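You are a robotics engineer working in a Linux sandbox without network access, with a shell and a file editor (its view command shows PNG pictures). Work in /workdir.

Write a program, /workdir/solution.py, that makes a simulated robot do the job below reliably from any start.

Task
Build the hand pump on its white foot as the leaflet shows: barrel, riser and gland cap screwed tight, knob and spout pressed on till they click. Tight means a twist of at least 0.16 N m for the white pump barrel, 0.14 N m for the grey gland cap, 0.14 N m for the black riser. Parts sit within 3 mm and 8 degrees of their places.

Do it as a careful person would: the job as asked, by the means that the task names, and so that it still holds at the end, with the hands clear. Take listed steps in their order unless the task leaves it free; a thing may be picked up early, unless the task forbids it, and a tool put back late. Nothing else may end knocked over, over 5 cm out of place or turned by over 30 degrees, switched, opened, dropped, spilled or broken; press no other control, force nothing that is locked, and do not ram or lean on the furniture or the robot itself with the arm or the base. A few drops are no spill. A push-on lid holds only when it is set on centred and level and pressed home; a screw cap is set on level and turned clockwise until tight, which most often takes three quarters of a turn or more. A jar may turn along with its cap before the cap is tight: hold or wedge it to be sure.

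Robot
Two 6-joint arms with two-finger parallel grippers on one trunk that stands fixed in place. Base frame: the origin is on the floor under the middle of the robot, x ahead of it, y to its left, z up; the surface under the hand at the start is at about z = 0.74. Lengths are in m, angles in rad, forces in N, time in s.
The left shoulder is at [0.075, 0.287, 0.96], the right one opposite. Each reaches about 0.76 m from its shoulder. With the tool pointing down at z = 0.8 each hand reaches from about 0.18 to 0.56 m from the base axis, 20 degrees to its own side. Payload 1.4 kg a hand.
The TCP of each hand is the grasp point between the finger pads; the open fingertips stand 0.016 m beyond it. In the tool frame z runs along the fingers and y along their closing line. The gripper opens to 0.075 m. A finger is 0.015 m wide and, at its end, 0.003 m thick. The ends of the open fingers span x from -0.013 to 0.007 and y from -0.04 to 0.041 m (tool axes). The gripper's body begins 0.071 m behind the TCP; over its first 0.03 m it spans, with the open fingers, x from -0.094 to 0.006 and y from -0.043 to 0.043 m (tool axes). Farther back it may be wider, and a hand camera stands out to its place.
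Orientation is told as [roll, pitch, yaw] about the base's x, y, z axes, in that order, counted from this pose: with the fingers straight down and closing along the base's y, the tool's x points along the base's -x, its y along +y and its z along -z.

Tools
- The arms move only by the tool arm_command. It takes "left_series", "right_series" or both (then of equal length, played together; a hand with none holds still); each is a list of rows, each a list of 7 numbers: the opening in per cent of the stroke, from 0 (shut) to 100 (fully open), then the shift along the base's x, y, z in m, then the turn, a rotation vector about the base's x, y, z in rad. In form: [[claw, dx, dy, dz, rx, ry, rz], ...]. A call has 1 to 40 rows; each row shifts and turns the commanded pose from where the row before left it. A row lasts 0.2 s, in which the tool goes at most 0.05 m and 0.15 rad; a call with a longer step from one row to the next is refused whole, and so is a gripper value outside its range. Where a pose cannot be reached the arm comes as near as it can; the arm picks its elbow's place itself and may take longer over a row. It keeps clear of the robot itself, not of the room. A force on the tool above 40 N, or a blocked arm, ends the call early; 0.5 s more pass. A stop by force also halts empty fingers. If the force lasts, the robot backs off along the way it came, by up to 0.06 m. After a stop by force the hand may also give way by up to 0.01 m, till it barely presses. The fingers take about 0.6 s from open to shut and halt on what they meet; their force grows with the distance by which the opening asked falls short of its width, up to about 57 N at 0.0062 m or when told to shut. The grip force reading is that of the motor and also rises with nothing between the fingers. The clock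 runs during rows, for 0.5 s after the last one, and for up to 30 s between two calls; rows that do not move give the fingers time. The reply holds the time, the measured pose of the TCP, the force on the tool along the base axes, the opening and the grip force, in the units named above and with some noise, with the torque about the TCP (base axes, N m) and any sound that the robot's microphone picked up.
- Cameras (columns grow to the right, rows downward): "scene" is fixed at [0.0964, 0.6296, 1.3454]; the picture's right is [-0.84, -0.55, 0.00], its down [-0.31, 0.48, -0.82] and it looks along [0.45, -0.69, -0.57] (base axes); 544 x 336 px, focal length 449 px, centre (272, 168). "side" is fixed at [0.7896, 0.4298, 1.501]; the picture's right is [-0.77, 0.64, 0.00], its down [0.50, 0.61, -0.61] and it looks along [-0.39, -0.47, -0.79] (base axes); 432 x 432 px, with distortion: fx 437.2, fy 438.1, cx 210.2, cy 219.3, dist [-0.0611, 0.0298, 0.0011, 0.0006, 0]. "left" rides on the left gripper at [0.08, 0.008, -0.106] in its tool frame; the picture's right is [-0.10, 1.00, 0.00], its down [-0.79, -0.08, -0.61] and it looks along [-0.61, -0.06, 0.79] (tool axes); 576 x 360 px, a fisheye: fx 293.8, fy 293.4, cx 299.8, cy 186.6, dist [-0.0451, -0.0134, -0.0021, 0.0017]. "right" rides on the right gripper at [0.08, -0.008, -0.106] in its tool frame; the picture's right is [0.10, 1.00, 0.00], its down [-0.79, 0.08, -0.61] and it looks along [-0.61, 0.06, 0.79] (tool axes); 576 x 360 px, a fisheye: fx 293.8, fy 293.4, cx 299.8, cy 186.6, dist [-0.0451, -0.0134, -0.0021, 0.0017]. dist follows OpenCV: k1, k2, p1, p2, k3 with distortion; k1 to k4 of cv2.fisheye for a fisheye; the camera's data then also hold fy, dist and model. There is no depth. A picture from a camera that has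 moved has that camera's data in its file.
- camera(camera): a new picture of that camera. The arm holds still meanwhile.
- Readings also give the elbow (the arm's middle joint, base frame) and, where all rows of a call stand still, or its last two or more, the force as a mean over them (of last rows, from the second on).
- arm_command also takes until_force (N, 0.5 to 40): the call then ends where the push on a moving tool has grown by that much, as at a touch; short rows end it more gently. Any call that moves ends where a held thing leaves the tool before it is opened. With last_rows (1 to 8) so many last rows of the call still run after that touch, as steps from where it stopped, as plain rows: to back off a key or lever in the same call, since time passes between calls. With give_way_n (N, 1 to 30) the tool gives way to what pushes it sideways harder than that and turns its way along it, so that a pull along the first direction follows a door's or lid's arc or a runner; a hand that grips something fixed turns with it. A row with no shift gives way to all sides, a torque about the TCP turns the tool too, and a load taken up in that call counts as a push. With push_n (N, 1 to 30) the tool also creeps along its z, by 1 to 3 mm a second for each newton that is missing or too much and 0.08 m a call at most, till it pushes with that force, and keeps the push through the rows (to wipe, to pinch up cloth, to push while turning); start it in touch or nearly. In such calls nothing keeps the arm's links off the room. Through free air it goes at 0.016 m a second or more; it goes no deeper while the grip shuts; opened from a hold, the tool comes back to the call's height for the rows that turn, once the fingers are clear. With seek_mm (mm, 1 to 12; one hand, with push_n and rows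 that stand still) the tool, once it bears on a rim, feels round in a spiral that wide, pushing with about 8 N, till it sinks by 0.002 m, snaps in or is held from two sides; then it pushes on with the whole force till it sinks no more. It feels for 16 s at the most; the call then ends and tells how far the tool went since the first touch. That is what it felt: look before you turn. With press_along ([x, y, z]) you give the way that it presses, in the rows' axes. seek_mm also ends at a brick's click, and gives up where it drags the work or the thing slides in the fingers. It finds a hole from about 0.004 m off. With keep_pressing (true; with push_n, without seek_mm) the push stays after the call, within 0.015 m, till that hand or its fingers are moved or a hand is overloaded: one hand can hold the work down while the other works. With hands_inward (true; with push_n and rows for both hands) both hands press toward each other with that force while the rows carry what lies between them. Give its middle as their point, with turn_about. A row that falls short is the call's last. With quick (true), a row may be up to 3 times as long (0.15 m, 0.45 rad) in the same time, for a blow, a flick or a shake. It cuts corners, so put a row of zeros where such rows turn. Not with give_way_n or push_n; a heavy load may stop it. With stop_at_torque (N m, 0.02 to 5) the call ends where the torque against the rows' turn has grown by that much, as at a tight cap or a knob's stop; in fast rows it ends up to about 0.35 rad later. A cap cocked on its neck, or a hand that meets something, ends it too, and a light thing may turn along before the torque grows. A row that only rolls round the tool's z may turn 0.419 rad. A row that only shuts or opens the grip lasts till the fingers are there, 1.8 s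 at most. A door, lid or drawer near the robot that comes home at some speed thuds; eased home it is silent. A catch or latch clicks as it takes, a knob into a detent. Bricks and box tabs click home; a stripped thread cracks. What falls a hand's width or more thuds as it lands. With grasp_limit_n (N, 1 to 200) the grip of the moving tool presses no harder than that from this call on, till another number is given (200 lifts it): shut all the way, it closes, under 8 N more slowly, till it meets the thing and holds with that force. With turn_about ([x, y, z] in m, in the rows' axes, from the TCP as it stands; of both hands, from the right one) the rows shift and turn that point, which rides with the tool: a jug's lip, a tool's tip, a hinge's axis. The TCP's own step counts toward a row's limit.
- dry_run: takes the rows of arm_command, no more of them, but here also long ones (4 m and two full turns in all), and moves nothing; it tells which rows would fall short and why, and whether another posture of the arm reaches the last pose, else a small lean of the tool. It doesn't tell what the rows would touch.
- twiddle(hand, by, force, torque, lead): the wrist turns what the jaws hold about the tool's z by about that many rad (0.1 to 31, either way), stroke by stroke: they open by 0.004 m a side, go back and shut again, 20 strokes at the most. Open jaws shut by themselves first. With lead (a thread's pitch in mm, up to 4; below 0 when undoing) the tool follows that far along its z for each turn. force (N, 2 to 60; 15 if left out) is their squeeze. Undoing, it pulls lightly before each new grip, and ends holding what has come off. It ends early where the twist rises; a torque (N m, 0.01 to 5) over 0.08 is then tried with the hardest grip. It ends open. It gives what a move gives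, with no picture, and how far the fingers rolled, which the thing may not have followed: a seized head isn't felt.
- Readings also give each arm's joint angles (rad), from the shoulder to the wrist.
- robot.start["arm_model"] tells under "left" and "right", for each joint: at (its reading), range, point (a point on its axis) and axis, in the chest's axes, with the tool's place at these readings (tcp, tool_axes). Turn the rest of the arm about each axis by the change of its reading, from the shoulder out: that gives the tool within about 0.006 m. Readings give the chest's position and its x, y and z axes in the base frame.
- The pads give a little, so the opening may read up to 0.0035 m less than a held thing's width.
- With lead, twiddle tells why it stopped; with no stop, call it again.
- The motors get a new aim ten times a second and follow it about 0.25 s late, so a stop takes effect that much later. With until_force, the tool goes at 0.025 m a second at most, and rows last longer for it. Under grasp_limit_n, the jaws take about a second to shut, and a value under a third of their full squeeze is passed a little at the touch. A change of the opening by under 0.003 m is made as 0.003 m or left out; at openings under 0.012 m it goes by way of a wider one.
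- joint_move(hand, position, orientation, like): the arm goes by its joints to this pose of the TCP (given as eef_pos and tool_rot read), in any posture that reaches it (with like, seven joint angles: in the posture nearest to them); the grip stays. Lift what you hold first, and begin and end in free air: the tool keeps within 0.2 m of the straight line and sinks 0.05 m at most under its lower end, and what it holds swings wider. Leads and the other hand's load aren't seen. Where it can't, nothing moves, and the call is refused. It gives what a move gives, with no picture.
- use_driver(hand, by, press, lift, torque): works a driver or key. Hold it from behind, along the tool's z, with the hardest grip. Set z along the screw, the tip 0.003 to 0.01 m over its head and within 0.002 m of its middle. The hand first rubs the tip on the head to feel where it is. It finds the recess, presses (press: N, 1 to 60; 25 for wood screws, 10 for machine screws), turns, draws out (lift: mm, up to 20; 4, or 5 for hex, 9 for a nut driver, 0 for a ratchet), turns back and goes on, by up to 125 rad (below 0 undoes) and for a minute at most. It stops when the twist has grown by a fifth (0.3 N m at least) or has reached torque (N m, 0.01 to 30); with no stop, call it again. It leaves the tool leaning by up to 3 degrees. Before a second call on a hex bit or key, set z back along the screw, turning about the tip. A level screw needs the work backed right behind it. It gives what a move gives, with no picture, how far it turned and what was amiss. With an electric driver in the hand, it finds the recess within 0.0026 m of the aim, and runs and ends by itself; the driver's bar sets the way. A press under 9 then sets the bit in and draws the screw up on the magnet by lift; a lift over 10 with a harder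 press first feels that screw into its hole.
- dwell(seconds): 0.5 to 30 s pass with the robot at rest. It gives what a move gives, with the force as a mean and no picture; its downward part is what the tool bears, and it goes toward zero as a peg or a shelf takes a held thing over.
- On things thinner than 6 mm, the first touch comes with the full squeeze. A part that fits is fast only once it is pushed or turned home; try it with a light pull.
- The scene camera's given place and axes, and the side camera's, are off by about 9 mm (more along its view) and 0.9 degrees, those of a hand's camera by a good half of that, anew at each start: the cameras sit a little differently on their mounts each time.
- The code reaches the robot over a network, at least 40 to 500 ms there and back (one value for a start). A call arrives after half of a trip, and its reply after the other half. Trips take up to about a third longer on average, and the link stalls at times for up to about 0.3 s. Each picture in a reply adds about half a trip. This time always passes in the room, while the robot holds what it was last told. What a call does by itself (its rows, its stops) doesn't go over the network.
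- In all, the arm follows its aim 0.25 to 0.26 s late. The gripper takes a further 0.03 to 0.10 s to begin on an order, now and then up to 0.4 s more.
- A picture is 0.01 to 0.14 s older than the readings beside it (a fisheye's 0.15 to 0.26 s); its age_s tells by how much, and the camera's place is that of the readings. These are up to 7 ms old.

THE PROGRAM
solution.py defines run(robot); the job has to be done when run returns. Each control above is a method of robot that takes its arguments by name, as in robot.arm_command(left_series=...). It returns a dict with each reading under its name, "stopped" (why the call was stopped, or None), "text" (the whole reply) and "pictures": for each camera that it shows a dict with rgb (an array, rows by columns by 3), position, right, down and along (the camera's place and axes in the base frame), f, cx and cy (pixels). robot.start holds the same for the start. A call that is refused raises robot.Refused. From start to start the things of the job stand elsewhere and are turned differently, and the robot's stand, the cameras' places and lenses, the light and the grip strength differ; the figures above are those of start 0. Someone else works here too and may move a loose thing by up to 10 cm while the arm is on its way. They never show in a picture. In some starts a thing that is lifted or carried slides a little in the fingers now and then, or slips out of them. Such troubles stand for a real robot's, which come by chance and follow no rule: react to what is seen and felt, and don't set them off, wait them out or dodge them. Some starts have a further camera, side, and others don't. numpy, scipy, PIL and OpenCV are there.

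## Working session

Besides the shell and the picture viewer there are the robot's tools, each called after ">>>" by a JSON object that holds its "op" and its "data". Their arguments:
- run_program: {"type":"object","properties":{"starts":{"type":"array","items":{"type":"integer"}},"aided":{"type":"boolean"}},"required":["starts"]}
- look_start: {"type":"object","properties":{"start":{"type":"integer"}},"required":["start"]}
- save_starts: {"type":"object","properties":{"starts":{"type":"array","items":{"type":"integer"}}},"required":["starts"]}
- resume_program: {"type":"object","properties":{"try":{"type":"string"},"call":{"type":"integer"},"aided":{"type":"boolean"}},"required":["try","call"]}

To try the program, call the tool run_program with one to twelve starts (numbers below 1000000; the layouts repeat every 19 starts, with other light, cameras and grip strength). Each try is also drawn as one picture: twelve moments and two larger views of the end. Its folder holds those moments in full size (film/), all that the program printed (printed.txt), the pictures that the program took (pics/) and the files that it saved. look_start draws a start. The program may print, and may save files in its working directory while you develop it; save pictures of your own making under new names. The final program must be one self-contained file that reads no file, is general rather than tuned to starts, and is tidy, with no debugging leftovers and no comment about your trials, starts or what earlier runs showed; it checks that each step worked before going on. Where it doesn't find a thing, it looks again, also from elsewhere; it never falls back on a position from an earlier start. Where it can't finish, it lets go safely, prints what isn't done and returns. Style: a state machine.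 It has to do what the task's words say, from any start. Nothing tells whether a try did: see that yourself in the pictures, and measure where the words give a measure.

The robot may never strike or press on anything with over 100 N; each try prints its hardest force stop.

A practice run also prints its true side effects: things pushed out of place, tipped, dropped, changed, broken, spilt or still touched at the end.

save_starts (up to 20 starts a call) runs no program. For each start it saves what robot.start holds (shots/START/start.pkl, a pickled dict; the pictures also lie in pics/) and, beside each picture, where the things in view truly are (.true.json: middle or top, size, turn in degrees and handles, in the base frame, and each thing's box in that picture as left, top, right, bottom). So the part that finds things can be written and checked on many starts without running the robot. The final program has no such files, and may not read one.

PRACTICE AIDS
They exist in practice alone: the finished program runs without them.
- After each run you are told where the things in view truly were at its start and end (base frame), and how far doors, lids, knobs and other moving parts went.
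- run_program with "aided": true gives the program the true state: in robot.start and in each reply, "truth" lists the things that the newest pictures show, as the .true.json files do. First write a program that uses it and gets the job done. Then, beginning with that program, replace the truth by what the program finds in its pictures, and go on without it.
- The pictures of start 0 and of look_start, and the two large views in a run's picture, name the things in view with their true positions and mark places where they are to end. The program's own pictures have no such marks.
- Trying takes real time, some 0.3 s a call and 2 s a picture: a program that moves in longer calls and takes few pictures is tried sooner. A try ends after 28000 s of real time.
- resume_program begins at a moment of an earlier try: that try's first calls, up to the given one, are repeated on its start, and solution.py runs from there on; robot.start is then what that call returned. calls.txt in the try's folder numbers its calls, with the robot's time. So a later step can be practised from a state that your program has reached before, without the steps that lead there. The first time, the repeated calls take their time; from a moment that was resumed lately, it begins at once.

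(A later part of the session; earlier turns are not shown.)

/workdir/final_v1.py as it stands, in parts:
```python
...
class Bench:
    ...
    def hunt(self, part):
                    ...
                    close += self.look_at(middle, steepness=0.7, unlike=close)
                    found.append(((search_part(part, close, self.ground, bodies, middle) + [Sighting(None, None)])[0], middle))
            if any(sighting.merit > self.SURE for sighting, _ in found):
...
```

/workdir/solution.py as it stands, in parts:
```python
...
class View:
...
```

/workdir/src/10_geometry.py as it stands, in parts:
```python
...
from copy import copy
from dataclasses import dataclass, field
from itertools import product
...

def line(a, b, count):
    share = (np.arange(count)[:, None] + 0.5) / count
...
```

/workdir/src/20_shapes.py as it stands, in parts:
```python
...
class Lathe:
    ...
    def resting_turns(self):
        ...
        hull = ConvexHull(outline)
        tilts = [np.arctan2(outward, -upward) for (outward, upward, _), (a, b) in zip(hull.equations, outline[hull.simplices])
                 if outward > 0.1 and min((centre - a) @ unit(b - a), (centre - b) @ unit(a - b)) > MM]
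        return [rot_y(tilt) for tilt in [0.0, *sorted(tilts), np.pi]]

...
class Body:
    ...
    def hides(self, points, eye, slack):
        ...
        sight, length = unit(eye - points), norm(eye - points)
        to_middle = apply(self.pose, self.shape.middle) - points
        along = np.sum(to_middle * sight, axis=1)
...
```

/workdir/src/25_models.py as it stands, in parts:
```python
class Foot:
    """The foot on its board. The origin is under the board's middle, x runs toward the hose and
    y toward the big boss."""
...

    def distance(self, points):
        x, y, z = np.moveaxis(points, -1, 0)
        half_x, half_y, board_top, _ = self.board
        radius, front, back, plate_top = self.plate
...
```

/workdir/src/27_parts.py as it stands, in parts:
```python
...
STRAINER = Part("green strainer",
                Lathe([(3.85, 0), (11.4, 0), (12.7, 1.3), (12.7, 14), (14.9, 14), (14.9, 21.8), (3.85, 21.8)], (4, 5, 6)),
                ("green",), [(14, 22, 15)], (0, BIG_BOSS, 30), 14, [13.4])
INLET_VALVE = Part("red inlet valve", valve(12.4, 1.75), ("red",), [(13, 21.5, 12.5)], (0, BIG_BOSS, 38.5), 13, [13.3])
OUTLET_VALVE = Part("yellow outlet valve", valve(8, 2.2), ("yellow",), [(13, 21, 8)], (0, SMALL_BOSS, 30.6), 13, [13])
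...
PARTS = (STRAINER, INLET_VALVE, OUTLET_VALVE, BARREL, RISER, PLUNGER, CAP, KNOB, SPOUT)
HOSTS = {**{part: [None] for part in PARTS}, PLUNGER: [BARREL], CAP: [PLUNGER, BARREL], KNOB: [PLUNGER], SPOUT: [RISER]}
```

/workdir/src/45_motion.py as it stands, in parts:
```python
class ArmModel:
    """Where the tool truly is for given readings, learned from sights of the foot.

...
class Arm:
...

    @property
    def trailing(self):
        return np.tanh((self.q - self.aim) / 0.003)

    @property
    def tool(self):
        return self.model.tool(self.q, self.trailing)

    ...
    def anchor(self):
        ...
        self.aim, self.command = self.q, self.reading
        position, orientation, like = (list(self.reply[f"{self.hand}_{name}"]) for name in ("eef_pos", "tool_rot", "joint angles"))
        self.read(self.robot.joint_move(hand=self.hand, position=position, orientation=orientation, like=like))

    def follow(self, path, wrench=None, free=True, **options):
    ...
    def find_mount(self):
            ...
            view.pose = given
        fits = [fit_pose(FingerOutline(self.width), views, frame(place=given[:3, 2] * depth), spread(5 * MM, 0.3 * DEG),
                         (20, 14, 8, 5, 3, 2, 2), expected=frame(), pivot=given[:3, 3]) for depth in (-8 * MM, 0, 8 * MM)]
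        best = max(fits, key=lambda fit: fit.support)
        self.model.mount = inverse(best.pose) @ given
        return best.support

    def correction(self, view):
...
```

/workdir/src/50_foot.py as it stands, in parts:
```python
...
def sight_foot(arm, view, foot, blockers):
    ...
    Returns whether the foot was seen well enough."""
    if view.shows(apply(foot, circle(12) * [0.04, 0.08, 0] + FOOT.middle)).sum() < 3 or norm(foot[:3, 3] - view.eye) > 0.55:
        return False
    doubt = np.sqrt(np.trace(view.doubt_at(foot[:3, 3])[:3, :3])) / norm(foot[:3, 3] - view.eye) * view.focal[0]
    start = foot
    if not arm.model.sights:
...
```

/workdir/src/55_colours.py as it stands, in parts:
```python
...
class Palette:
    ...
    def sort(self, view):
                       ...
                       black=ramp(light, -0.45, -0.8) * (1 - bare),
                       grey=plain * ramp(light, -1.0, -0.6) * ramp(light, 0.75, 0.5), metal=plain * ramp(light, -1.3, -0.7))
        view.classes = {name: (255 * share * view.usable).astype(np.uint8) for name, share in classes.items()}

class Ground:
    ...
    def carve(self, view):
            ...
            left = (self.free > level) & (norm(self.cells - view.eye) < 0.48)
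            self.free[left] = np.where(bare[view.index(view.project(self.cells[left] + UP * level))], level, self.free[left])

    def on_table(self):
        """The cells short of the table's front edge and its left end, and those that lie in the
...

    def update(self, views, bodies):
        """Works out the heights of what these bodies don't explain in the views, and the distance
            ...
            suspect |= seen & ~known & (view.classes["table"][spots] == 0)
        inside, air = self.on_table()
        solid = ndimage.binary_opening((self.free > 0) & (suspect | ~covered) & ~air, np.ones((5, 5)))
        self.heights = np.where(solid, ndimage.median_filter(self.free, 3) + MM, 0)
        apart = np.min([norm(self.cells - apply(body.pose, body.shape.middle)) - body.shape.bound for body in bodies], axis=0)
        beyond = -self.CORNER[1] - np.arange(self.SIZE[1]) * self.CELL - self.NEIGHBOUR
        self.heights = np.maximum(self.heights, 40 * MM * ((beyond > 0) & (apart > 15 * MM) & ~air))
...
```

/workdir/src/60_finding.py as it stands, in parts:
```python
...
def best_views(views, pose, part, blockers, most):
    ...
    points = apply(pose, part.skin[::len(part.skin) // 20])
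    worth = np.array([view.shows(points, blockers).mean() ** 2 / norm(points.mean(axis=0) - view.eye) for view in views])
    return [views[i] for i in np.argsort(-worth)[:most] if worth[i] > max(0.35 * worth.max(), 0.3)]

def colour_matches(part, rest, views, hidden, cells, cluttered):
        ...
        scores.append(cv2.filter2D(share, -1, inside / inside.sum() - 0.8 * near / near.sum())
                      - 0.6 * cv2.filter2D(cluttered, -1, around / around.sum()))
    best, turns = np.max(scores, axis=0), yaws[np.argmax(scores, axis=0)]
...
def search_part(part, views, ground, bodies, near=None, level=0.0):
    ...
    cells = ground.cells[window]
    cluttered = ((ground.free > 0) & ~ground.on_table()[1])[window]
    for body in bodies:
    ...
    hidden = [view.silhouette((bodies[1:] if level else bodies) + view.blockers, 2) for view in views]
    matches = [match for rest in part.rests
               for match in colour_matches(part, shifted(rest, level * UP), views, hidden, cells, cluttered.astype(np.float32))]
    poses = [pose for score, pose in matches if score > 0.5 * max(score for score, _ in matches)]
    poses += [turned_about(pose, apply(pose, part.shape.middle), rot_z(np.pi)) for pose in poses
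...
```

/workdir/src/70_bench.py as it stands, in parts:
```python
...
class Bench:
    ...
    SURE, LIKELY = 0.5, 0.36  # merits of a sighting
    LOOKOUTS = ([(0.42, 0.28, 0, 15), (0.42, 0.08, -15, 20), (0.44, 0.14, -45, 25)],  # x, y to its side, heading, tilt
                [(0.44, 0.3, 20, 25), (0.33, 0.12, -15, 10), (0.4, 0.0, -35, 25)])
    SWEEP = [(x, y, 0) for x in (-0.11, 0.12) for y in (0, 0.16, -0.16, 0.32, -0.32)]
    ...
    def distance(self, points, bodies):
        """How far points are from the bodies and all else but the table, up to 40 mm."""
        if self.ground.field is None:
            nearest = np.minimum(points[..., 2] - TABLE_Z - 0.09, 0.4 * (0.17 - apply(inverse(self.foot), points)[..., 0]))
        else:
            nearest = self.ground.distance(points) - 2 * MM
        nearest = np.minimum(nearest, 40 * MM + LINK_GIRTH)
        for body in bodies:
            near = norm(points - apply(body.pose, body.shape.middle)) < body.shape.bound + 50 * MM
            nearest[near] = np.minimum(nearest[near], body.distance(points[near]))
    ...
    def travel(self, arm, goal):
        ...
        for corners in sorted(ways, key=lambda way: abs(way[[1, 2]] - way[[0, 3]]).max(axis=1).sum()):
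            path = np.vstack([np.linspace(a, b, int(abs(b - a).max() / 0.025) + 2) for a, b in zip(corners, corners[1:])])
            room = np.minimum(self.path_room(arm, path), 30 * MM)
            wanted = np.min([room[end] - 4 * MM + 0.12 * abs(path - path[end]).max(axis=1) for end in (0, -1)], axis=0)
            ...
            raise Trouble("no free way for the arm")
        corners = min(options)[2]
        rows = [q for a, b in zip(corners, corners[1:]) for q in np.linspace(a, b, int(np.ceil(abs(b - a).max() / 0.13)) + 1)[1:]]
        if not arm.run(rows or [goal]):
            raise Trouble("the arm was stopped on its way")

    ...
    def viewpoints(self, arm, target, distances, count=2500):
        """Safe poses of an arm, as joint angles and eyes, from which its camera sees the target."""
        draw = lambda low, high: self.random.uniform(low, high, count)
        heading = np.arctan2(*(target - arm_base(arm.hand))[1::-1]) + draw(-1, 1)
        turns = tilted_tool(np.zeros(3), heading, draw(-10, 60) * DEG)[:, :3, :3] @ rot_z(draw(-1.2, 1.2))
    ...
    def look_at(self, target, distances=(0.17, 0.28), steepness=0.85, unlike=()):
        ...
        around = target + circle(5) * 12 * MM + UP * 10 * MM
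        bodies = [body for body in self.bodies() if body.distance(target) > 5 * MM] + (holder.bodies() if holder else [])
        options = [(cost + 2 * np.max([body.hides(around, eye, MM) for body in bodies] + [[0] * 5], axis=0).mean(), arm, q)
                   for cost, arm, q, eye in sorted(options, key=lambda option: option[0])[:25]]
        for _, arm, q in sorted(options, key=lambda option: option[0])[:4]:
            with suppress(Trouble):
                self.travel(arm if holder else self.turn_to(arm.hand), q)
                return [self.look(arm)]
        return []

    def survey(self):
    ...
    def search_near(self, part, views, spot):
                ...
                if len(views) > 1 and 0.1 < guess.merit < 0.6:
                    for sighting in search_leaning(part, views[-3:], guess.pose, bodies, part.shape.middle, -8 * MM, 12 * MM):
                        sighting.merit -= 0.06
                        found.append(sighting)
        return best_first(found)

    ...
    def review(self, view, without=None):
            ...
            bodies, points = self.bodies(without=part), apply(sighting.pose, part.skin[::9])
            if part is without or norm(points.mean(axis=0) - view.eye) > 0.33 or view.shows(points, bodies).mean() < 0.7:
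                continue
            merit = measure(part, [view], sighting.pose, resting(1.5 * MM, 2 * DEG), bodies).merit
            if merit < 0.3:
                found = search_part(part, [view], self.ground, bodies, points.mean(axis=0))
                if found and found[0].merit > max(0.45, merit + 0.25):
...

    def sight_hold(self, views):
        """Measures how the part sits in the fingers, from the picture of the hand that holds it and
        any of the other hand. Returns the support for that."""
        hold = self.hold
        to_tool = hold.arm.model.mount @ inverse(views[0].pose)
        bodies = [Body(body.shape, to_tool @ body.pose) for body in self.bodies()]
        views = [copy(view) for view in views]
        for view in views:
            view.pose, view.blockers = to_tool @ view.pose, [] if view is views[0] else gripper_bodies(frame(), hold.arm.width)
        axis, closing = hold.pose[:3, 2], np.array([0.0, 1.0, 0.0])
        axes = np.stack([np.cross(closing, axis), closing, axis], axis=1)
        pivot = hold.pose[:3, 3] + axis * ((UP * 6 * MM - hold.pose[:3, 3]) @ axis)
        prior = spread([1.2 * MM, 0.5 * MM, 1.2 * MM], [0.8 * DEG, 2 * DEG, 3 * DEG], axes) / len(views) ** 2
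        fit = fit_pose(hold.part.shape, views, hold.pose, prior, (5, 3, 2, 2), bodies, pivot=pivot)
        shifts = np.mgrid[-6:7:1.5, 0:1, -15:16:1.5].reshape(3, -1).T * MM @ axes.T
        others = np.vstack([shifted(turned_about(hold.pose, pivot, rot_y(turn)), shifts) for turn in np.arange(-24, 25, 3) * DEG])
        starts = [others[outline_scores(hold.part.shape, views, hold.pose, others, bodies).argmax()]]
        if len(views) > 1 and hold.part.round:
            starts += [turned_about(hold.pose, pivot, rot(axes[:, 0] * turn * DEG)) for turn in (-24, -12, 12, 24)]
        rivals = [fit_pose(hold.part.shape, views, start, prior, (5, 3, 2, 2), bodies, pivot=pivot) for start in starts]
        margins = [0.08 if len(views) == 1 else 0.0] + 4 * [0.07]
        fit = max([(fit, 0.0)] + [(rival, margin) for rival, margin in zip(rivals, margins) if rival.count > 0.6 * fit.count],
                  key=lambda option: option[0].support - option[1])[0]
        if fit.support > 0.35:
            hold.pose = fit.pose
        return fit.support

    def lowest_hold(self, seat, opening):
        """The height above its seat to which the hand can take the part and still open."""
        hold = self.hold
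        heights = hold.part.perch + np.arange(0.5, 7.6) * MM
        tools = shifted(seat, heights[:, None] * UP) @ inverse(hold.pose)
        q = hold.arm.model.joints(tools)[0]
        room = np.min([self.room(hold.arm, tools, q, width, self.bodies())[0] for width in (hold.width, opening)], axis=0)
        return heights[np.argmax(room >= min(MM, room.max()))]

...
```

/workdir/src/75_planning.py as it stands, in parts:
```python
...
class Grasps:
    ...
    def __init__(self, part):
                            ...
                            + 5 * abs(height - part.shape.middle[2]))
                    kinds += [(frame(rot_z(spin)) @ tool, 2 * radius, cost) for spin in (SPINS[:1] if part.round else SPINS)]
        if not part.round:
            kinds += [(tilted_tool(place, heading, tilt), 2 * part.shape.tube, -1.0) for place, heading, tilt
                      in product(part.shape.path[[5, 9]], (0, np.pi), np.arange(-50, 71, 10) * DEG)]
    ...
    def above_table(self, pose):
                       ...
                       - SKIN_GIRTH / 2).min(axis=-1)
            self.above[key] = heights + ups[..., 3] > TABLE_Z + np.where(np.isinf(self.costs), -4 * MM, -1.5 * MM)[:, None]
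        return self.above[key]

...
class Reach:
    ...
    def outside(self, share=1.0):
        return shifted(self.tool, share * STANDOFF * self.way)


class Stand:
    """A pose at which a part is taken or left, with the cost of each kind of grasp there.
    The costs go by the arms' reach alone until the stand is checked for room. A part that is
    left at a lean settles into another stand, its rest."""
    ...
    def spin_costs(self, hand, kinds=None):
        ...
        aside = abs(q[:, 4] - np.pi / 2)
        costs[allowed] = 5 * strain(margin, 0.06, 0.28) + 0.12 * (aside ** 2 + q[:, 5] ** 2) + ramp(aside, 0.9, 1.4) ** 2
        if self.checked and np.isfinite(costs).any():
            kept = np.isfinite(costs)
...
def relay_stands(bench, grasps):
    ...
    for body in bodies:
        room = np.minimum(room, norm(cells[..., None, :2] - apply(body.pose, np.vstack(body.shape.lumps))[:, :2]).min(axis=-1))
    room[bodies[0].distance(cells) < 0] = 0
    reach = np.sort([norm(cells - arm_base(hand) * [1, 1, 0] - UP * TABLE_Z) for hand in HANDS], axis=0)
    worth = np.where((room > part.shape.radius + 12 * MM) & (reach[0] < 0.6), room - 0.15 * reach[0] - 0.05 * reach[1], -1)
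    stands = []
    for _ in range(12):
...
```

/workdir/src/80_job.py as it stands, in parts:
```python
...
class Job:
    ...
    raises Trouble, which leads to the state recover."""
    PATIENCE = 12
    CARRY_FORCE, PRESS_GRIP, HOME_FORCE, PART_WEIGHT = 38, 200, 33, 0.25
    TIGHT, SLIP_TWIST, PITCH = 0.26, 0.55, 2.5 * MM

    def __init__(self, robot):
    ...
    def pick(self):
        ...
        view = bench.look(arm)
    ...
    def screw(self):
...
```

```bash
cd /workdir && cp -r src src_v39 && cp solution.py final_v2.py && cat > e.py <<'E'
from ed import *
sub('20_shapes.py','''        tilts = [np.arctan2(outward, -upward) for (outward, upward, _), (a, b) in zip(hull.equations, outline[hull.simplices])
                 if outward''','''        tilts = [np.arctan2(outward, -upward)
                 for (outward, upward, _), (a, b) in zip(hull.equations, outline[hull.simplices])
                 if outward''')
sub('27_parts.py','''                Lathe([(3.85, 0), (11.4, 0), (12.7, 1.3), (12.7, 14), (14.9, 14), (14.9, 21.8), (3.85, 21.8)], (4, 5, 6)),
''','''                Lathe([(3.85, 0), (11.4, 0), (12.7, 1.3), (12.7, 14), (14.9, 14), (14.9, 21.8),
                       (3.85, 21.8)], (4, 5, 6)),
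''')
sub('27_parts.py','''HOSTS = {**''','''# Whose top makes each of a part's rims; None stands for the foot.
HOSTS = {**''')
sub('45_motion.py','''        position, orientation, like = (list(self.reply[f"{self.hand}_{name}"]) for name in ("eef_pos", "tool_rot", "joint angles"))
''','''        position, orientation, like = (list(self.reply[f"{self.hand}_{name}"])
                                       for name in ("eef_pos", "tool_rot", "joint angles"))
''')
sub('45_motion.py','''        fits = [fit_pose(FingerOutline(self.width), views, frame(place=given[:3, 2] * depth), spread(5 * MM, 0.3 * DEG),
                         (20, 14, 8, 5, 3, 2, 2), expected=frame(), pivot=given[:3, 3]) for depth in (-8 * MM, 0, 8 * MM)]
        best = max(fits, key=lambda fit: fit.support)
        self.model.mount = inverse(best.pose) @ given
        return best.support
''','''        fits = [fit_pose(FingerOutline(self.width), views, frame(place=given[:3, 2] * depth), spread(5 * MM, 0.3 * DEG),
                         (20, 14, 8, 5, 3, 2, 2), expected=frame(), pivot=given[:3, 3])
                for depth in (-8 * MM, 0, 8 * MM)]
        self.model.mount = inverse(max(fits, key=lambda fit: fit.support).pose) @ given
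''')
sub('45_motion.py','''class ArmModel:
''','''# ---------------------------------------------------------------------------- moving the arms

class ArmModel:
''')
sub('25_models.py','''class Foot:
''','''# ---------------------------------------------------------------------------- the foot and the grippers

class Foot:
''')
sub('50_foot.py','''    if view.shows(apply(foot, circle(12) * [0.04, 0.08, 0] + FOOT.middle)).sum() < 3 or norm(foot[:3, 3] - view.eye) > 0.55:
        return False
    doubt = np.sqrt(np.trace(view.doubt_at(foot[:3, 3])[:3, :3])) / norm(foot[:3, 3] - view.eye) * view.focal[0]
''','''    away = norm(foot[:3, 3] - view.eye)
    if view.shows(apply(foot, circle(12) * [0.04, 0.08, 0] + FOOT.middle)).sum() < 3 or away > 0.55:
        return False
    doubt = np.sqrt(np.trace(view.doubt_at(foot[:3, 3])[:3, :3])) / away * view.focal[0]
''')
sub('55_colours.py','''ramp(light, 0.75, 0.5), metal=plain''','''ramp(light, 0.75, 0.5),
                       metal=plain''')
sub('55_colours.py','''            self.free[left] = np.where(bare[view.index(view.project(self.cells[left] + UP * level))], level, self.free[left])
''','''            spots = view.index(view.project(self.cells[left] + UP * level))
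            self.free[left] = np.where(bare[spots], level, self.free[left])
''')
sub('55_colours.py','''        apart = np.min([norm(self.cells - apply(body.pose, body.shape.middle)) - body.shape.bound for body in bodies], axis=0)
''','''        apart = np.min([norm(self.cells - body.middle) - body.shape.bound for body in bodies], axis=0)
''')
sub('20_shapes.py','''    def distance(self, points):
        return self.shape.distance(apply(inverse(self.pose), points))
''','''    @property
    def middle(self):
        return apply(self.pose, self.shape.middle)

    def distance(self, points):
        return self.shape.distance(apply(inverse(self.pose), points))
''')
sub('20_shapes.py','to_middle = apply(self.pose, self.shape.middle) - points','to_middle = self.middle - points')
sub('70_bench.py','norm(points - apply(body.pose, body.shape.middle)) <','norm(points - body.middle) <')
between('55_colours.py','    def on_table(self):','    def update(','''    def margins(self):
        """By how many cells each one lies behind the table's front edge, and short of its left end."""
        table = ndimage.binary_opening(self.free == 0, np.ones((5, 5)))
        rows, cols = np.indices(self.SIZE)
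        return (rows - np.percentile(table.argmax(axis=0)[table.any(axis=0)], 25),
                cols[:, ::-1] - np.percentile(table[:, ::-1].argmax(axis=1)[table.any(axis=1)], 25))

    def air(self):
        """The cells on these two edges and in the open air next to them."""
        behind, within = self.margins()
        return (behind < 6) | ((within < 4) & (within > -16))

''')
sub('55_colours.py','inside, air = self.on_table()','inside, air = np.minimum(*self.margins()) > 7, self.air()')
sub('60_finding.py','''    worth = np.array([view.shows(points, blockers).mean() ** 2 / norm(points.mean(axis=0) - view.eye) for view in views])
''','''    middle = points.mean(axis=0)
    worth = np.array([view.shows(points, blockers).mean() ** 2 / norm(middle - view.eye) for view in views])
''')
sub('60_finding.py','~ground.on_table()[1]','~ground.air()')
sub('60_finding.py','''    matches = [match for rest in part.rests
               for match in colour_matches(part, shifted(rest, level * UP), views, hidden, cells, cluttered.astype(np.float32))]
''','''    on_table = ground.margins()[0] > -12
    matches = [(score, pose) for rest in part.rests
               for score, pose in colour_matches(part, shifted(rest, level * UP), views, hidden, cells, cluttered)
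               if on_table[ground.index(apply(pose, part.shape.middle))]]
''')
sub('60_finding.py','cv2.filter2D(cluttered, -1,','cv2.filter2D(cluttered.astype(np.float32), -1,')
sub('70_bench.py','''        if self.ground.field is None:
            nearest = np.minimum(points[..., 2] - TABLE_Z - 0.09, 0.4 * (0.17 - apply(inverse(self.foot), points)[..., 0]))
''','''        if self.ground.field is None:
            beyond_foot = apply(inverse(self.foot), points)[..., 0]
            nearest = np.minimum(points[..., 2] - TABLE_Z - 0.09, 0.4 * (0.17 - beyond_foot))
''')
sub('70_bench.py','''        """How far points are from the bodies and all else but the table, up to 40 mm."""''','''        """How far points are from the bodies and all else but the table, as far as that matters.
        Till the table is mapped, all that is low or near the leaflet counts as taken."""''')
sub('70_bench.py','''            path = np.vstack([np.linspace(a, b, int(abs(b - a).max() / 0.025) + 2) for a, b in zip(corners, corners[1:])])
''','''            path = np.vstack([corners[0], *subdivided(corners, 0.025), corners[-1]])
''')
sub('70_bench.py','''        corners = min(options)[2]
        rows = [q for a, b in zip(corners, corners[1:]) for q in np.linspace(a, b, int(np.ceil(abs(b - a).max() / 0.13)) + 1)[1:]]
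        if not arm.run(rows or [goal]):
''','''        if not arm.run(subdivided(min(options)[2], 0.13) or [goal]):
''')
sub('10_geometry.py','''def line(a, b, count):''','''def subdivided(corners, step):
    """The points after the first on a path through the corners, at most a step apart in any coordinate."""
    return [point for a, b in zip(corners, corners[1:])
            for point in np.linspace(a, b, int(np.ceil(abs(b - a).max() / step)) + 1)[1:]]


def line(a, b, count):''')
sub('70_bench.py','''        bodies = [body for body in self.bodies() if body.distance(target) > 5 * MM] + (holder.bodies() if holder else [])
        options = [(cost + 2 * np.max([body.hides(around, eye, MM) for body in bodies] + [[0] * 5], axis=0).mean(), arm, q)
                   for cost, arm, q, eye in sorted(options, key=lambda option: option[0])[:25]]
''','''        bodies = [body for body in self.bodies() if body.distance(target) > 5 * MM]
        bodies += holder.bodies() if holder else []

        def hidden(eye):
            return np.max([body.hides(around, eye, MM) for body in bodies] + [[0] * 5], axis=0).mean()

        options = [(cost + 2 * hidden(eye), arm, q)
                   for cost, arm, q, eye in sorted(options, key=lambda option: option[0])[:25]]
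''')
sub('70_bench.py','''        draw = lambda low, high: self.random.uniform(low, high, count)
''','''        def draw(low, high):
            return self.random.uniform(low, high, count)

''')
sub('70_bench.py','''                    for sighting in search_leaning(part, views[-3:], guess.pose, bodies, part.shape.middle, -8 * MM, 12 * MM):
                        sighting.merit -= 0.06
                        found.append(sighting)
''','''                    leaning = search_leaning(part, views[-3:], guess.pose, bodies, part.shape.middle, -8 * MM, 12 * MM)
                    found += [replace(sighting, merit=sighting.merit - 0.06) for sighting in leaning]
''')
sub('10_geometry.py','import dataclass, field','import dataclass, field, replace')
sub('70_bench.py','''            if part is without or norm(points.mean(axis=0) - view.eye) > 0.33 or view.shows(points, bodies).mean() < 0.7:
''','''            middle = points.mean(axis=0)
            if part is without or norm(middle - view.eye) > 0.33 or view.shows(points, bodies).mean() < 0.7:
''')
sub('70_bench.py','self.ground, bodies, points.mean(axis=0))','self.ground, bodies, middle)')
between('70_bench.py','    def sight_hold(self, views):','    def lowest_hold(','''    def sight_hold(self, views):
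        """Measures how the part sits in the fingers, from the picture of the hand that holds it and
        any of the other hand. A pose far from the known one has to fit clearly better."""
        hold, shape = self.hold, self.hold.part.shape
        to_tool = hold.arm.model.mount @ inverse(views[0].pose)
        bodies = [Body(body.shape, to_tool @ body.pose) for body in self.bodies()]
        views = [copy(view) for view in views]
        for view in views:
            view.pose = to_tool @ view.pose
            view.blockers = [] if view is views[0] else gripper_bodies(frame(), hold.arm.width)
        axis, closing = hold.pose[:3, 2], np.array([0.0, 1.0, 0.0])
        axes = np.stack([np.cross(closing, axis), closing, axis], axis=1)
        pivot = hold.pose[:3, 3] + axis * ((UP * 6 * MM - hold.pose[:3, 3]) @ axis)
        prior = spread([1.2 * MM, 0.5 * MM, 1.2 * MM], [0.8 * DEG, 2 * DEG, 3 * DEG], axes) / len(views) ** 2
        shifts = np.mgrid[-6:7:1.5, 0:1, -15:16:1.5].reshape(3, -1).T * MM @ axes.T
        others = np.vstack([shifted(turned_about(hold.pose, pivot, rot_y(turn)), shifts)
                            for turn in np.arange(-24, 25, 3) * DEG])
        slid = others[outline_scores(shape, views, hold.pose, others, bodies).argmax()]
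        starts = [(hold.pose, 0.0), (slid, 0.08 if len(views) == 1 else 0.0)]
        if len(views) > 1 and hold.part.round:
            starts += [(turned_about(hold.pose, pivot, rot(axes[:, 0] * turn * DEG)), 0.07)
                       for turn in (-24, -12, 12, 24)]
        fits = [(fit_pose(shape, views, start, prior, (5, 3, 2, 2), bodies, pivot=pivot), margin)
                for start, margin in starts]
        best, _ = max([(fit, margin) for fit, margin in fits if fit.count >= 0.6 * fits[0][0].count],
                      key=lambda option: option[0].support - option[1])
        if best.support > 0.35:
            hold.pose = best.pose
        return best.support

''')
sub('70_bench.py','''        room = np.min([self.room(hold.arm, tools, q, width, self.bodies())[0] for width in (hold.width, opening)], axis=0)
''','''        room = np.minimum(*(self.room(hold.arm, tools, q, width, self.bodies())[0] for width in (hold.width, opening)))
''')
sub('70_bench.py','''    LOOKOUTS = ([(0.42, 0.28, 0, 15), (0.42, 0.08, -15, 20), (0.44, 0.14, -45, 25)],  # x, y to its side, heading, tilt
''','''    # High poses from which a hand looks for the foot: x, y to its own side, heading and tilt in degrees.
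    LOOKOUTS = ([(0.42, 0.28, 0, 15), (0.42, 0.08, -15, 20), (0.44, 0.14, -45, 25)],
''')
sub('75_planning.py','''                    kinds += [(frame(rot_z(spin)) @ tool, 2 * radius, cost) for spin in (SPINS[:1] if part.round else SPINS)]
''','''                    kinds += [(frame(rot_z(spin)) @ tool, 2 * radius, cost)
                              for spin in (SPINS[:1] if part.round else SPINS)]
''')
sub('75_planning.py','''            self.above[key] = heights + ups[..., 3] > TABLE_Z + np.where(np.isinf(self.costs), -4 * MM, -1.5 * MM)[:, None]
''','''            lowest = TABLE_Z - np.where(np.isinf(self.costs), 4 * MM, 1.5 * MM)
            self.above[key] = heights + ups[..., 3] > lowest[:, None]
''')
sub('75_planning.py','''        costs[allowed] = 5 * strain(margin, 0.06, 0.28) + 0.12 * (aside ** 2 + q[:, 5] ** 2) + ramp(aside, 0.9, 1.4) ** 2
''','''        wrist_bend = 0.12 * (aside ** 2 + q[:, 5] ** 2) + ramp(aside, 0.9, 1.4) ** 2
        costs[allowed] = 5 * strain(margin, 0.06, 0.28) + wrist_bend
''')
sub('75_planning.py','''        room = np.minimum(room, norm(cells[..., None, :2] - apply(body.pose, np.vstack(body.shape.lumps))[:, :2]).min(axis=-1))
''','''        outline = apply(body.pose, np.vstack(body.shape.lumps))[:, :2]
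        room = np.minimum(room, norm(cells[..., None, :2] - outline).min(axis=-1))
''')
sub('75_planning.py','''    reach = np.sort([norm(cells - arm_base(hand) * [1, 1, 0] - UP * TABLE_Z) for hand in HANDS], axis=0)
    worth = np.where((room > part.shape.radius + 12 * MM) & (reach[0] < 0.6), room - 0.15 * reach[0] - 0.05 * reach[1], -1)
''','''    near, far = np.sort([norm(cells - arm_base(hand) * [1, 1, 0] - UP * TABLE_Z) for hand in HANDS], axis=0)
    worth = np.where((room > part.shape.radius + 12 * MM) & (near < 0.6), room - 0.15 * near - 0.05 * far, -1)
''')
sub('80_job.py','''        fit = fit_pose(part.shape, [view], self.start.pose, spread([2 * MM, 2 * MM, MM], [0.7 * DEG, 0.7 * DEG, 2 * DEG]),
                       (7, 5, 3, 2, 2), bench.bodies(without=part))
''','''        prior = spread([2 * MM, 2 * MM, MM], [0.7 * DEG, 0.7 * DEG, 2 * DEG])
        fit = fit_pose(part.shape, [view], self.start.pose, prior, (7, 5, 3, 2, 2), bench.bodies(without=part))
''')
sub('80_job.py','''            arm.glide([turned_about(reach.tool, centre, rot_z(turn)) for turn in np.linspace(turns[-1], 0, 3 * len(turns))])
''','''            arm.glide(reach.turned(centre, np.linspace(turns[-1], 0, 3 * len(turns))))
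''')
sub('80_job.py','''        arm.glide([turned_about(reach.tool, centre, rot_z(turn)) for turn in np.linspace(turns[len(twists)], 0, 3 * len(turns))])
''','''        arm.glide(reach.turned(centre, np.linspace(turns[len(twists)], 0, 3 * len(turns))))
''')
sub('80_job.py','''            tools = [turned_about(reach.tool, centre, rot_z(turn)) for turn in np.linspace(start, end, 5)[1:]]
            if not reach.arm.push(tools, centre, force):
''','''            if not reach.arm.push(reach.turned(centre, np.linspace(start, end, 5)[1:]), centre, force):
''')
sub('75_planning.py','''        return shifted(self.tool, share * STANDOFF * self.way)
''','''        return shifted(self.tool, share * STANDOFF * self.way)

    def turned(self, centre, turns):
        """The tool's poses when it is turned about the vertical through the centre."""
        return [turned_about(self.tool, centre, rot_z(turn)) for turn in turns]
''')
sub('80_job.py','''            seen = sighting.merit > 0.33
            level = seen and angle_between(sighting.pose[:3, 2], UP) < 5 * DEG and lowest < height < part.perch + 2.5 * MM
''','''            seen, lean = sighting.merit > 0.33, angle_between(sighting.pose[:3, 2], UP)
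            level = seen and lean < 5 * DEG and lowest < height < part.perch + 2.5 * MM
''')
sub('80_job.py','''    PATIENCE = 12
    CARRY_FORCE, PRESS_GRIP, HOME_FORCE, PART_WEIGHT = 38, 200, 33, 0.25
    TIGHT, SLIP_TWIST, PITCH = 0.26, 0.55, 2.5 * MM
''','''    PATIENCE = 12  # troubles with one part
    CARRY_GRIP, FULL_GRIP = 38, 200  # limits of the grip's force
    HOME_FORCE = 33  # a push that takes any click joint home
    PART_WEIGHT = 0.25
    TIGHT = 0.26  # the twist to tighten to, in N m, with a margin for the joints' friction
    SLIP_TWIST = 0.55  # the twist at which the fingers are to slip, which spares the thread
    PITCH = 2.5 * MM
''')
t=open('/workdir/src/80_job.py').read().replace('CARRY_FORCE','CARRY_GRIP').replace('PRESS_GRIP','FULL_GRIP');open('/workdir/src/80_job.py','w').write(t)
E
python e.py && python build.py && awk 'length>120{print FILENAME":"FNR":"$0}' src/*.py; grep -n "on_table\|CARRY_FORCE\|PRESS_GRIP\|find_mount" dev/hook.py dev/util.py dev/whole.py dev/res.py; python -c "import lib"; cp dev/whole.py solution.py
```

```text
(no output)
```

>>> {"op": "run_program", "data": {"starts": [131,132,134,135,138,141]}}

```text
start 131: the program ran to its end; ended at 1593 s after 707 calls; force stops 0; side effects: none; picture: runs/040_start131/film.png
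truly, at the start (base frame, m): green strainer middle [0.376, 0.023, 0.751], turned 49.0 degrees; red inlet valve middle [0.378, -0.145, 0.751], turned 141.0 degrees; yellow outlet valve middle [0.5, -0.168, 0.751], turned -163.0 degrees; pump plunger middle [0.569, 0.213, 0.782], turned -42.0 degrees; white pump barrel middle [0.397, 0.141, 0.764], turned 147.0 degrees; black riser middle [0.512, -0.263, 0.757], turned -166.0 degrees; grey gland cap middle [0.456, 0.243, 0.749], turned -149.0 degrees; blue pump knob middle [0.529, 0.147, 0.753], turned 165.0 degrees; swivel spout middle [0.329, -0.331, 0.748], turned 180.0 degrees; black dust cap middle [0.405, -0.415, 0.75], turned -90.0 degrees; round charger middle [0.485, -0.42, 0.757], turned -90.0 degrees; red blade fuse middle [0.385, -0.497, 0.754], turned -90.0 degrees; leaflet middle [0.715, -0.013, 0.873], turned -89.0 degrees
truly, at the end (base frame, m): green strainer middle [0.489, 0.019, 0.781], turned 62.0 degrees; red inlet valve middle [0.489, 0.019, 0.79], turned 156.0 degrees; yellow outlet valve middle [0.49, -0.065, 0.782], turned 137.0 degrees; pump plunger middle [0.49, 0.02, 0.853], turned -57.0 degrees; white pump barrel middle [0.49, 0.02, 0.813], turned -121.0 degrees; black riser middle [0.49, -0.065, 0.796], turned -80.0 degrees; grey gland cap middle [0.49, 0.02, 0.852], turned -179.0 degrees; blue pump knob middle [0.49, 0.02, 0.896], turned 150.0 degrees; swivel spout middle [0.469, -0.066, 0.854], turned -87.0 degrees; black dust cap middle [0.405, -0.415, 0.75], turned -90.0 degrees; red blade fuse middle [0.385, -0.497, 0.754], turned -90.0 degrees; round charger middle [0.485, -0.42, 0.757], turned -90.0 degrees; blue blade fuse middle [0.385, -0.545, 0.754], turned -90.0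 degrees; battery voltmeter middle [0.56, -0.42, 0.754], turned -90.0 degrees; orange blade fuse middle [0.385, -0.593, 0.754], turned -90.0 degrees; switch panel fascia middle [0.52, -0.63, 0.782], turned -90.0 degrees

start 132: the program ran to its end; ended at 2021 s after 770 calls; force stops 0; side effects: none; picture: runs/040_start132/film.png
truly, at the start (base frame, m): green strainer middle [0.599, 0.203, 0.751], turned -91.0 degrees; red inlet valve middle [0.39, 0.09, 0.751], turned 148.0 degrees; yellow outlet valve middle [0.338, -0.045, 0.751], turned 162.0 degrees; pump plunger middle [0.616, 0.054, 0.782], turned 110.0 degrees; white pump barrel middle [0.57, 0.271, 0.764], turned -171.0 degrees; black riser middle [0.597, -0.201, 0.757], turned 54.0 degrees; grey gland cap middle [0.344, 0.362, 0.749], turned -62.0 degrees; blue pump knob middle [0.33, 0.057, 0.753], turned 140.0 degrees; swivel spout middle [0.506, -0.068, 0.748], turned 147.0 degrees; black dust cap middle [0.405, -0.315, 0.75], turned -90.0 degrees; round charger middle [0.485, -0.32, 0.757], turned -90.0 degrees; red blade fuse middle [0.385, -0.397, 0.754], turned -90.0 degrees; battery voltmeter middle [0.56, -0.32, 0.754], turned -90.0 degrees
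truly, at the end (base frame, m): green strainer middle [0.49, 0.12, 0.781], turned -108.0 degrees; red inlet valve middle [0.489, 0.12, 0.79], turned 132.0 degrees; yellow outlet valve middle [0.49, 0.036, 0.782], turned 147.0 degrees; pump plunger middle [0.49, 0.12, 0.853], turned 109.0 degrees; white pump barrel middle [0.49, 0.12, 0.813], turned -117.0 degrees; black riser middle [0.49, 0.035, 0.796], turned 119.0 degrees; grey gland cap middle [0.49, 0.12, 0.852], turned -107.0 degrees; blue pump knob middle [0.49, 0.12, 0.896], turned 155.0 degrees; swivel spout middle [0.469, 0.036, 0.854], turned -92.0 degrees; red blade fuse middle [0.385, -0.397, 0.754], turned -90.0 degrees; blue blade fuse middle [0.385, -0.445, 0.754], turned -90.0 degrees; black dust cap middle [0.405, -0.315, 0.75], turned -90.0 degrees; orange blade fuse middle [0.385, -0.493, 0.754], turned -90.0 degrees; round charger middle [0.485, -0.32, 0.757], turned -90.0 degrees; switch panel fascia middle [0.52, -0.53, 0.782], turned -90.0 degrees; battery voltmeter middle [0.56, -0.32, 0.754], turned -90.0 degrees

start 134: the program ran to its end; ended at 2094 s after 909 calls; force stops 0; side effects: none; picture: runs/040_start134/film.png
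truly, at the start (base frame, m): green strainer middle [0.468, 0.392, 0.751], turned -128.0 degrees; red inlet valve middle [0.42, -0.138, 0.751], turned 165.0 degrees; yellow outlet valve middle [0.438, 0.038, 0.751], turned 149.0 degrees; pump plunger middle [0.573, 0.293, 0.782], turned -99.0 degrees; white pump barrel middle [0.731, 0.104, 0.764], turned -118.0 degrees; black riser middle [0.603, -0.034, 0.757], turned -84.0 degrees; grey gland cap middle [0.472, 0.313, 0.749], turned -79.0 degrees; blue pump knob middle [0.471, 0.174, 0.753], turned -28.0 degrees; swivel spout middle [0.485, 0.121, 0.748], turned 32.0 degrees; black dust cap middle [0.505, -0.265, 0.75], turned -90.0 degrees
truly, at the end (base frame, m): green strainer middle [0.59, 0.17, 0.781], turned -157.0 degrees; red inlet valve middle [0.59, 0.171, 0.79], turned 50.0 degrees; yellow outlet valve middle [0.59, 0.085, 0.782], turned 164.0 degrees; pump plunger middle [0.59, 0.169, 0.853], turned -115.0 degrees; white pump barrel middle [0.59, 0.17, 0.813], turned 102.0 degrees; black riser middle [0.59, 0.085, 0.796], turned 114.0 degrees; grey gland cap middle [0.59, 0.17, 0.852], turned -100.0 degrees; blue pump knob middle [0.59, 0.169, 0.896], turned -49.0 degrees; swivel spout middle [0.569, 0.085, 0.854], turned -91.0 degrees; blue blade fuse middle [0.485, -0.395, 0.754], turned -90.0 degrees; red blade fuse middle [0.485, -0.347, 0.754], turned -90.0 degrees; orange blade fuse middle [0.485, -0.443, 0.754], turned -90.0 degrees; black dust cap middle [0.505, -0.265, 0.75], turned -90.0 degrees; round charger middle [0.585, -0.27, 0.757], turned -90.0 degrees; switch panel fascia middle [0.62, -0.48, 0.782], turned -90.0 degrees; battery voltmeter middle [0.66, -0.27, 0.754], turned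 -90.0 degrees

start 135: the program ran to its end; ended at 1858 s after 729 calls; force stops 0; side effects: none; picture: runs/040_start135/film.png
truly, at the start (base frame, m): green strainer middle [0.589, 0.021, 0.751], turned 178.0 degrees; red inlet valve middle [0.538, -0.233, 0.751], turned 53.0 degrees; yellow outlet valve middle [0.297, -0.117, 0.751], turned 31.0 degrees; pump plunger middle [0.687, -0.165, 0.782], turned 155.0 degrees; white pump barrel middle [0.384, -0.055, 0.764], turned -128.0 degrees; black riser middle [0.394, -0.253, 0.757], turned -149.0 degrees; grey gland cap middle [0.527, 0.049, 0.749], turned -46.0 degrees; blue pump knob middle [0.659, 0.086, 0.753], turned 115.0 degrees; swivel spout middle [0.427, -0.345, 0.748], turned 101.0 degrees; round charger middle [0.187, -0.428, 0.757], turned -135.0 degrees; black dust cap middle [0.134, -0.368, 0.75], turned -135.0 degrees; battery voltmeter middle [0.24, -0.481, 0.754], turned -135.0 degrees; leaflet middle [0.626, -0.448, 0.873], turned -129.0 degrees
truly, at the end (base frame, m): green strainer middle [0.502, -0.119, 0.781], turned 164.0 degrees; red inlet valve middle [0.502, -0.12, 0.79], turned 81.0 degrees; yellow outlet valve middle [0.442, -0.181, 0.782], turned -1.0 degrees; pump plunger middle [0.503, -0.12, 0.853], turned 167.0 degrees; white pump barrel middle [0.502, -0.12, 0.813], turned 122.0 degrees; black riser middle [0.442, -0.18, 0.796], turned 108.0 degrees; grey gland cap middle [0.502, -0.12, 0.852], turned -61.0 degrees; blue pump knob middle [0.502, -0.12, 0.896], turned 82.0 degrees; swivel spout middle [0.427, -0.165, 0.854], turned -135.0 degrees; battery voltmeter middle [0.24, -0.481, 0.754], turned -135.0 degrees; round charger middle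 [0.187, -0.428, 0.757], turned -135.0 degrees; black dust cap middle [0.134, -0.368, 0.75], turned -135.0 degrees; leaflet middle [0.626, -0.448, 0.873], turned -129.0 degrees; leaflet middle [0.268, -0.763, 0.873], turned -135.0 degrees; switch panel fascia middle [0.064, -0.601, 0.782], turned -135.0 degrees

start 138: the program ran to its end; ended at 1931 s after 811 calls; force stops 0; side effects: none; picture: runs/040_start138/film.png
truly, at the start (base frame, m): green strainer middle [0.536, -0.17, 0.751], turned 66.0 degrees; red inlet valve middle [0.394, -0.018, 0.751], turned 79.0 degrees; yellow outlet valve middle [0.469, 0.024, 0.748], turned 83.0 degrees; pump plunger middle [0.649, 0.034, 0.782], turned -49.0 degrees; white pump barrel middle [0.55, 0.175, 0.764], turned 131.0 degrees; black riser middle [0.44, -0.095, 0.757], turned 7.0 degrees; grey gland cap middle [0.446, 0.169, 0.749], turned 3.0 degrees; blue pump knob middle [0.675, 0.219, 0.753], turned 36.0 degrees; swivel spout middle [0.616, -0.317, 0.748], turned 53.0 degrees; cable cleat middle [0.17, 0.641, 1.209], turned -70.0 degrees; black dust cap middle [0.455, -0.415, 0.75], turned -90.0 degrees; round charger middle [0.535, -0.42, 0.757], turned -90.0 degrees; red blade fuse middle [0.435, -0.497, 0.754], turned -90.0 degrees; battery voltmeter middle [0.61, -0.42, 0.754], turned -90.0 degrees; blue blade fuse middle [0.435, -0.545, 0.754], turned -90.0 degrees
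truly, at the end (base frame, m): green strainer middle [0.539, 0.02, 0.781], turned 82.0 degrees; red inlet valve middle [0.539, 0.02, 0.79], turned 94.0 degrees; pump plunger middle [0.541, 0.02, 0.853], turned -35.0 degrees; white pump barrel middle [0.54, 0.02, 0.813], turned 95.0 degrees; black riser middle [0.54, -0.065, 0.796], turned -119.0 degrees; grey gland cap middle [0.54, 0.02, 0.852], turned -14.0 degrees; blue pump knob middle [0.541, 0.02, 0.896], turned 4.0 degrees; swivel spout middle [0.519, -0.065, 0.854], turned -90.0 degrees; black dust cap middle [0.455, -0.415, 0.75], turned -90.0 degrees; red blade fuse middle [0.435, -0.497, 0.754], turned -90.0 degrees; round charger middle [0.535, -0.42, 0.757], turned -90.0 degrees; blue blade fuse middle [0.435, -0.545, 0.754], turned -90.0 degrees; orange blade fuse middle [0.435, -0.593, 0.754], turned -90.0 degrees; cable cleat middle [0.17, 0.641, 1.209], turned -70.0 degrees; battery voltmeter middle [0.61, -0.42, 0.754], turned -90.0 degrees; switch panel fascia middle [0.57, -0.63, 0.782], turned -90.0 degrees

start 141: the program ran to its end; ended at 1840 s after 810 calls; force stops 0; side effects: none; picture: runs/040_start141/film.png
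truly, at the start (base frame, m): green strainer middle [0.675, -0.072, 0.751], turned -156.0 degrees; red inlet valve middle [0.404, -0.047, 0.751], turned -62.0 degrees; yellow outlet valve middle [0.47, -0.305, 0.751], turned 154.0 degrees; pump plunger middle [0.342, -0.099, 0.782], turned 72.0 degrees; white pump barrel middle [0.561, -0.219, 0.764], turned -54.0 degrees; black riser middle [0.399, -0.293, 0.757], turned -45.0 degrees; grey gland cap middle [0.566, 0.104, 0.749], turned 116.0 degrees; blue pump knob middle [0.588, -0.048, 0.753], turned -118.0 degrees; swivel spout middle [0.377, -0.387, 0.748], turned -29.0 degrees; round charger middle [0.187, -0.428, 0.757], turned -135.0 degrees; black dust cap middle [0.134, -0.368, 0.75], turned -135.0 degrees; battery voltmeter middle [0.24, -0.481, 0.754], turned -135.0 degrees
truly, at the end (base frame, m): green strainer middle [0.502, -0.12, 0.781], turned -144.0 degrees; red inlet valve middle [0.502, -0.12, 0.79], turned -17.0 degrees; yellow outlet valve middle [0.442, -0.18, 0.782], turned 156.0 degrees; pump plunger middle [0.503, -0.12, 0.853], turned 81.0 degrees; white pump barrel middle [0.502, -0.12, 0.813], turned 135.0 degrees; black riser middle [0.442, -0.18, 0.796], turned -151.0 degrees; grey gland cap middle [0.502, -0.12, 0.852], turned 95.0 degrees; blue pump knob middle [0.503, -0.12, 0.896], turned -130.0 degrees; swivel spout middle [0.429, -0.164, 0.854], turned -141.0 degrees; battery voltmeter middle [0.24, -0.481, 0.754], turned -135.0 degrees; round charger middle [0.187, -0.428, 0.757], turned -135.0 degrees; black dust cap middle [0.134, -0.368, 0.75], turned -135.0 degrees; switch panel fascia middle [0.064, -0.601, 0.782], turned -135.0 degrees; leaflet middle [0.268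, -0.763, 0.873], turned -135.0 degrees; cable cleat middle [0.68, 0.58, 1.209], turned -115.0 degrees
```

```bash
cd /workdir && python dev/sm.py 040 | cut -c1-900
```

```text
040_start131 .75 .81 .76 .84 .79 .70 .70 .64 .53 #0 p1 #1 p1 #2 p1 #3a #3b #3c #3d #3e #3f p1 s12 #4 p1 s12 #5 p1 #6 p2 s12 #7 p1 *snap #8 p1 *snap END todo 0
040_start132 .80 .85 .78 .83 .76 .67 .59 .69 .55 #0 p1 #1 p1 #2 p1 #3a #3b #3c #3d #3e #3f p2 s12 #4 dn p1 s12 #5 p1 #6 p4 s12 #7 p1 *snap #8 dn p1 *snap END todo 0
040_start134 .77 .78 .82 .82 .75 .73 .66 .65 .56 #0 p1 #1 dn p1 #2 p1 #3a #3b #3c #3d #3e #3f dn [184 the fingers didn't get round] dn p1 s12 #4 dn p1 s19 #5 p1 #6 p2 s12 #7 [764 it is no longer there] hunt:knob 0.83 p1 *snap #8 dn p1 [839 it doesn't go all the way in] p1 [854 it doesn't go all the way in] p1 swivel s1 [892 it isn't home] b *snap END todo 0
040_start135 .76 .83 .77 .81 .76 .69 .70 .62 .57 #0 p1 #1 p1 #2 p1 #3a #3b #3c #3d #3e #3f p1 s12 #4 p1 s12 #5 p1 #6 p2 s12 #7 p1 b b *snap #8 p1 *snap END todo 0
040_start138 .76 .84 .78 .80 .77 .69 .73 .53 #0 p1 #1 p1 #2 p1 #3a hunt:spout 0.62 #3b #3c #3d #3e #3f p1 s12 #4 dn p1 s12 #5 p1 #6 p2 s12 #7 p1 b *snap #8 <703 STOP ["right hand out> dn p2 [751 it doesn't go all the way in] p1 swivel s1 [793 it isn't home] *snap END todo 0
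040_start141 .76 .85 .75 .84 .75 .67 .63 .59 #0 [58 no grasp takes it to its pla] hunt:strainer 0.78 p1 #1 p1 #2 p1 #3a hunt:spout 0.63 #3b #3c #3d #3e #3f dn p1 s12 #4 p2 s2 <379 the held thing left t> s1 <392 the held thing left t> s1 [393 the hand was stopped in a st] [399 it isn't home] s10 #5 p1 #6 p2 s12 #7 p1 b b b *snap #8 [744 the fingers didn't get round] p2 swivel s1 [797 it isn't home] *snap END todo 0
```

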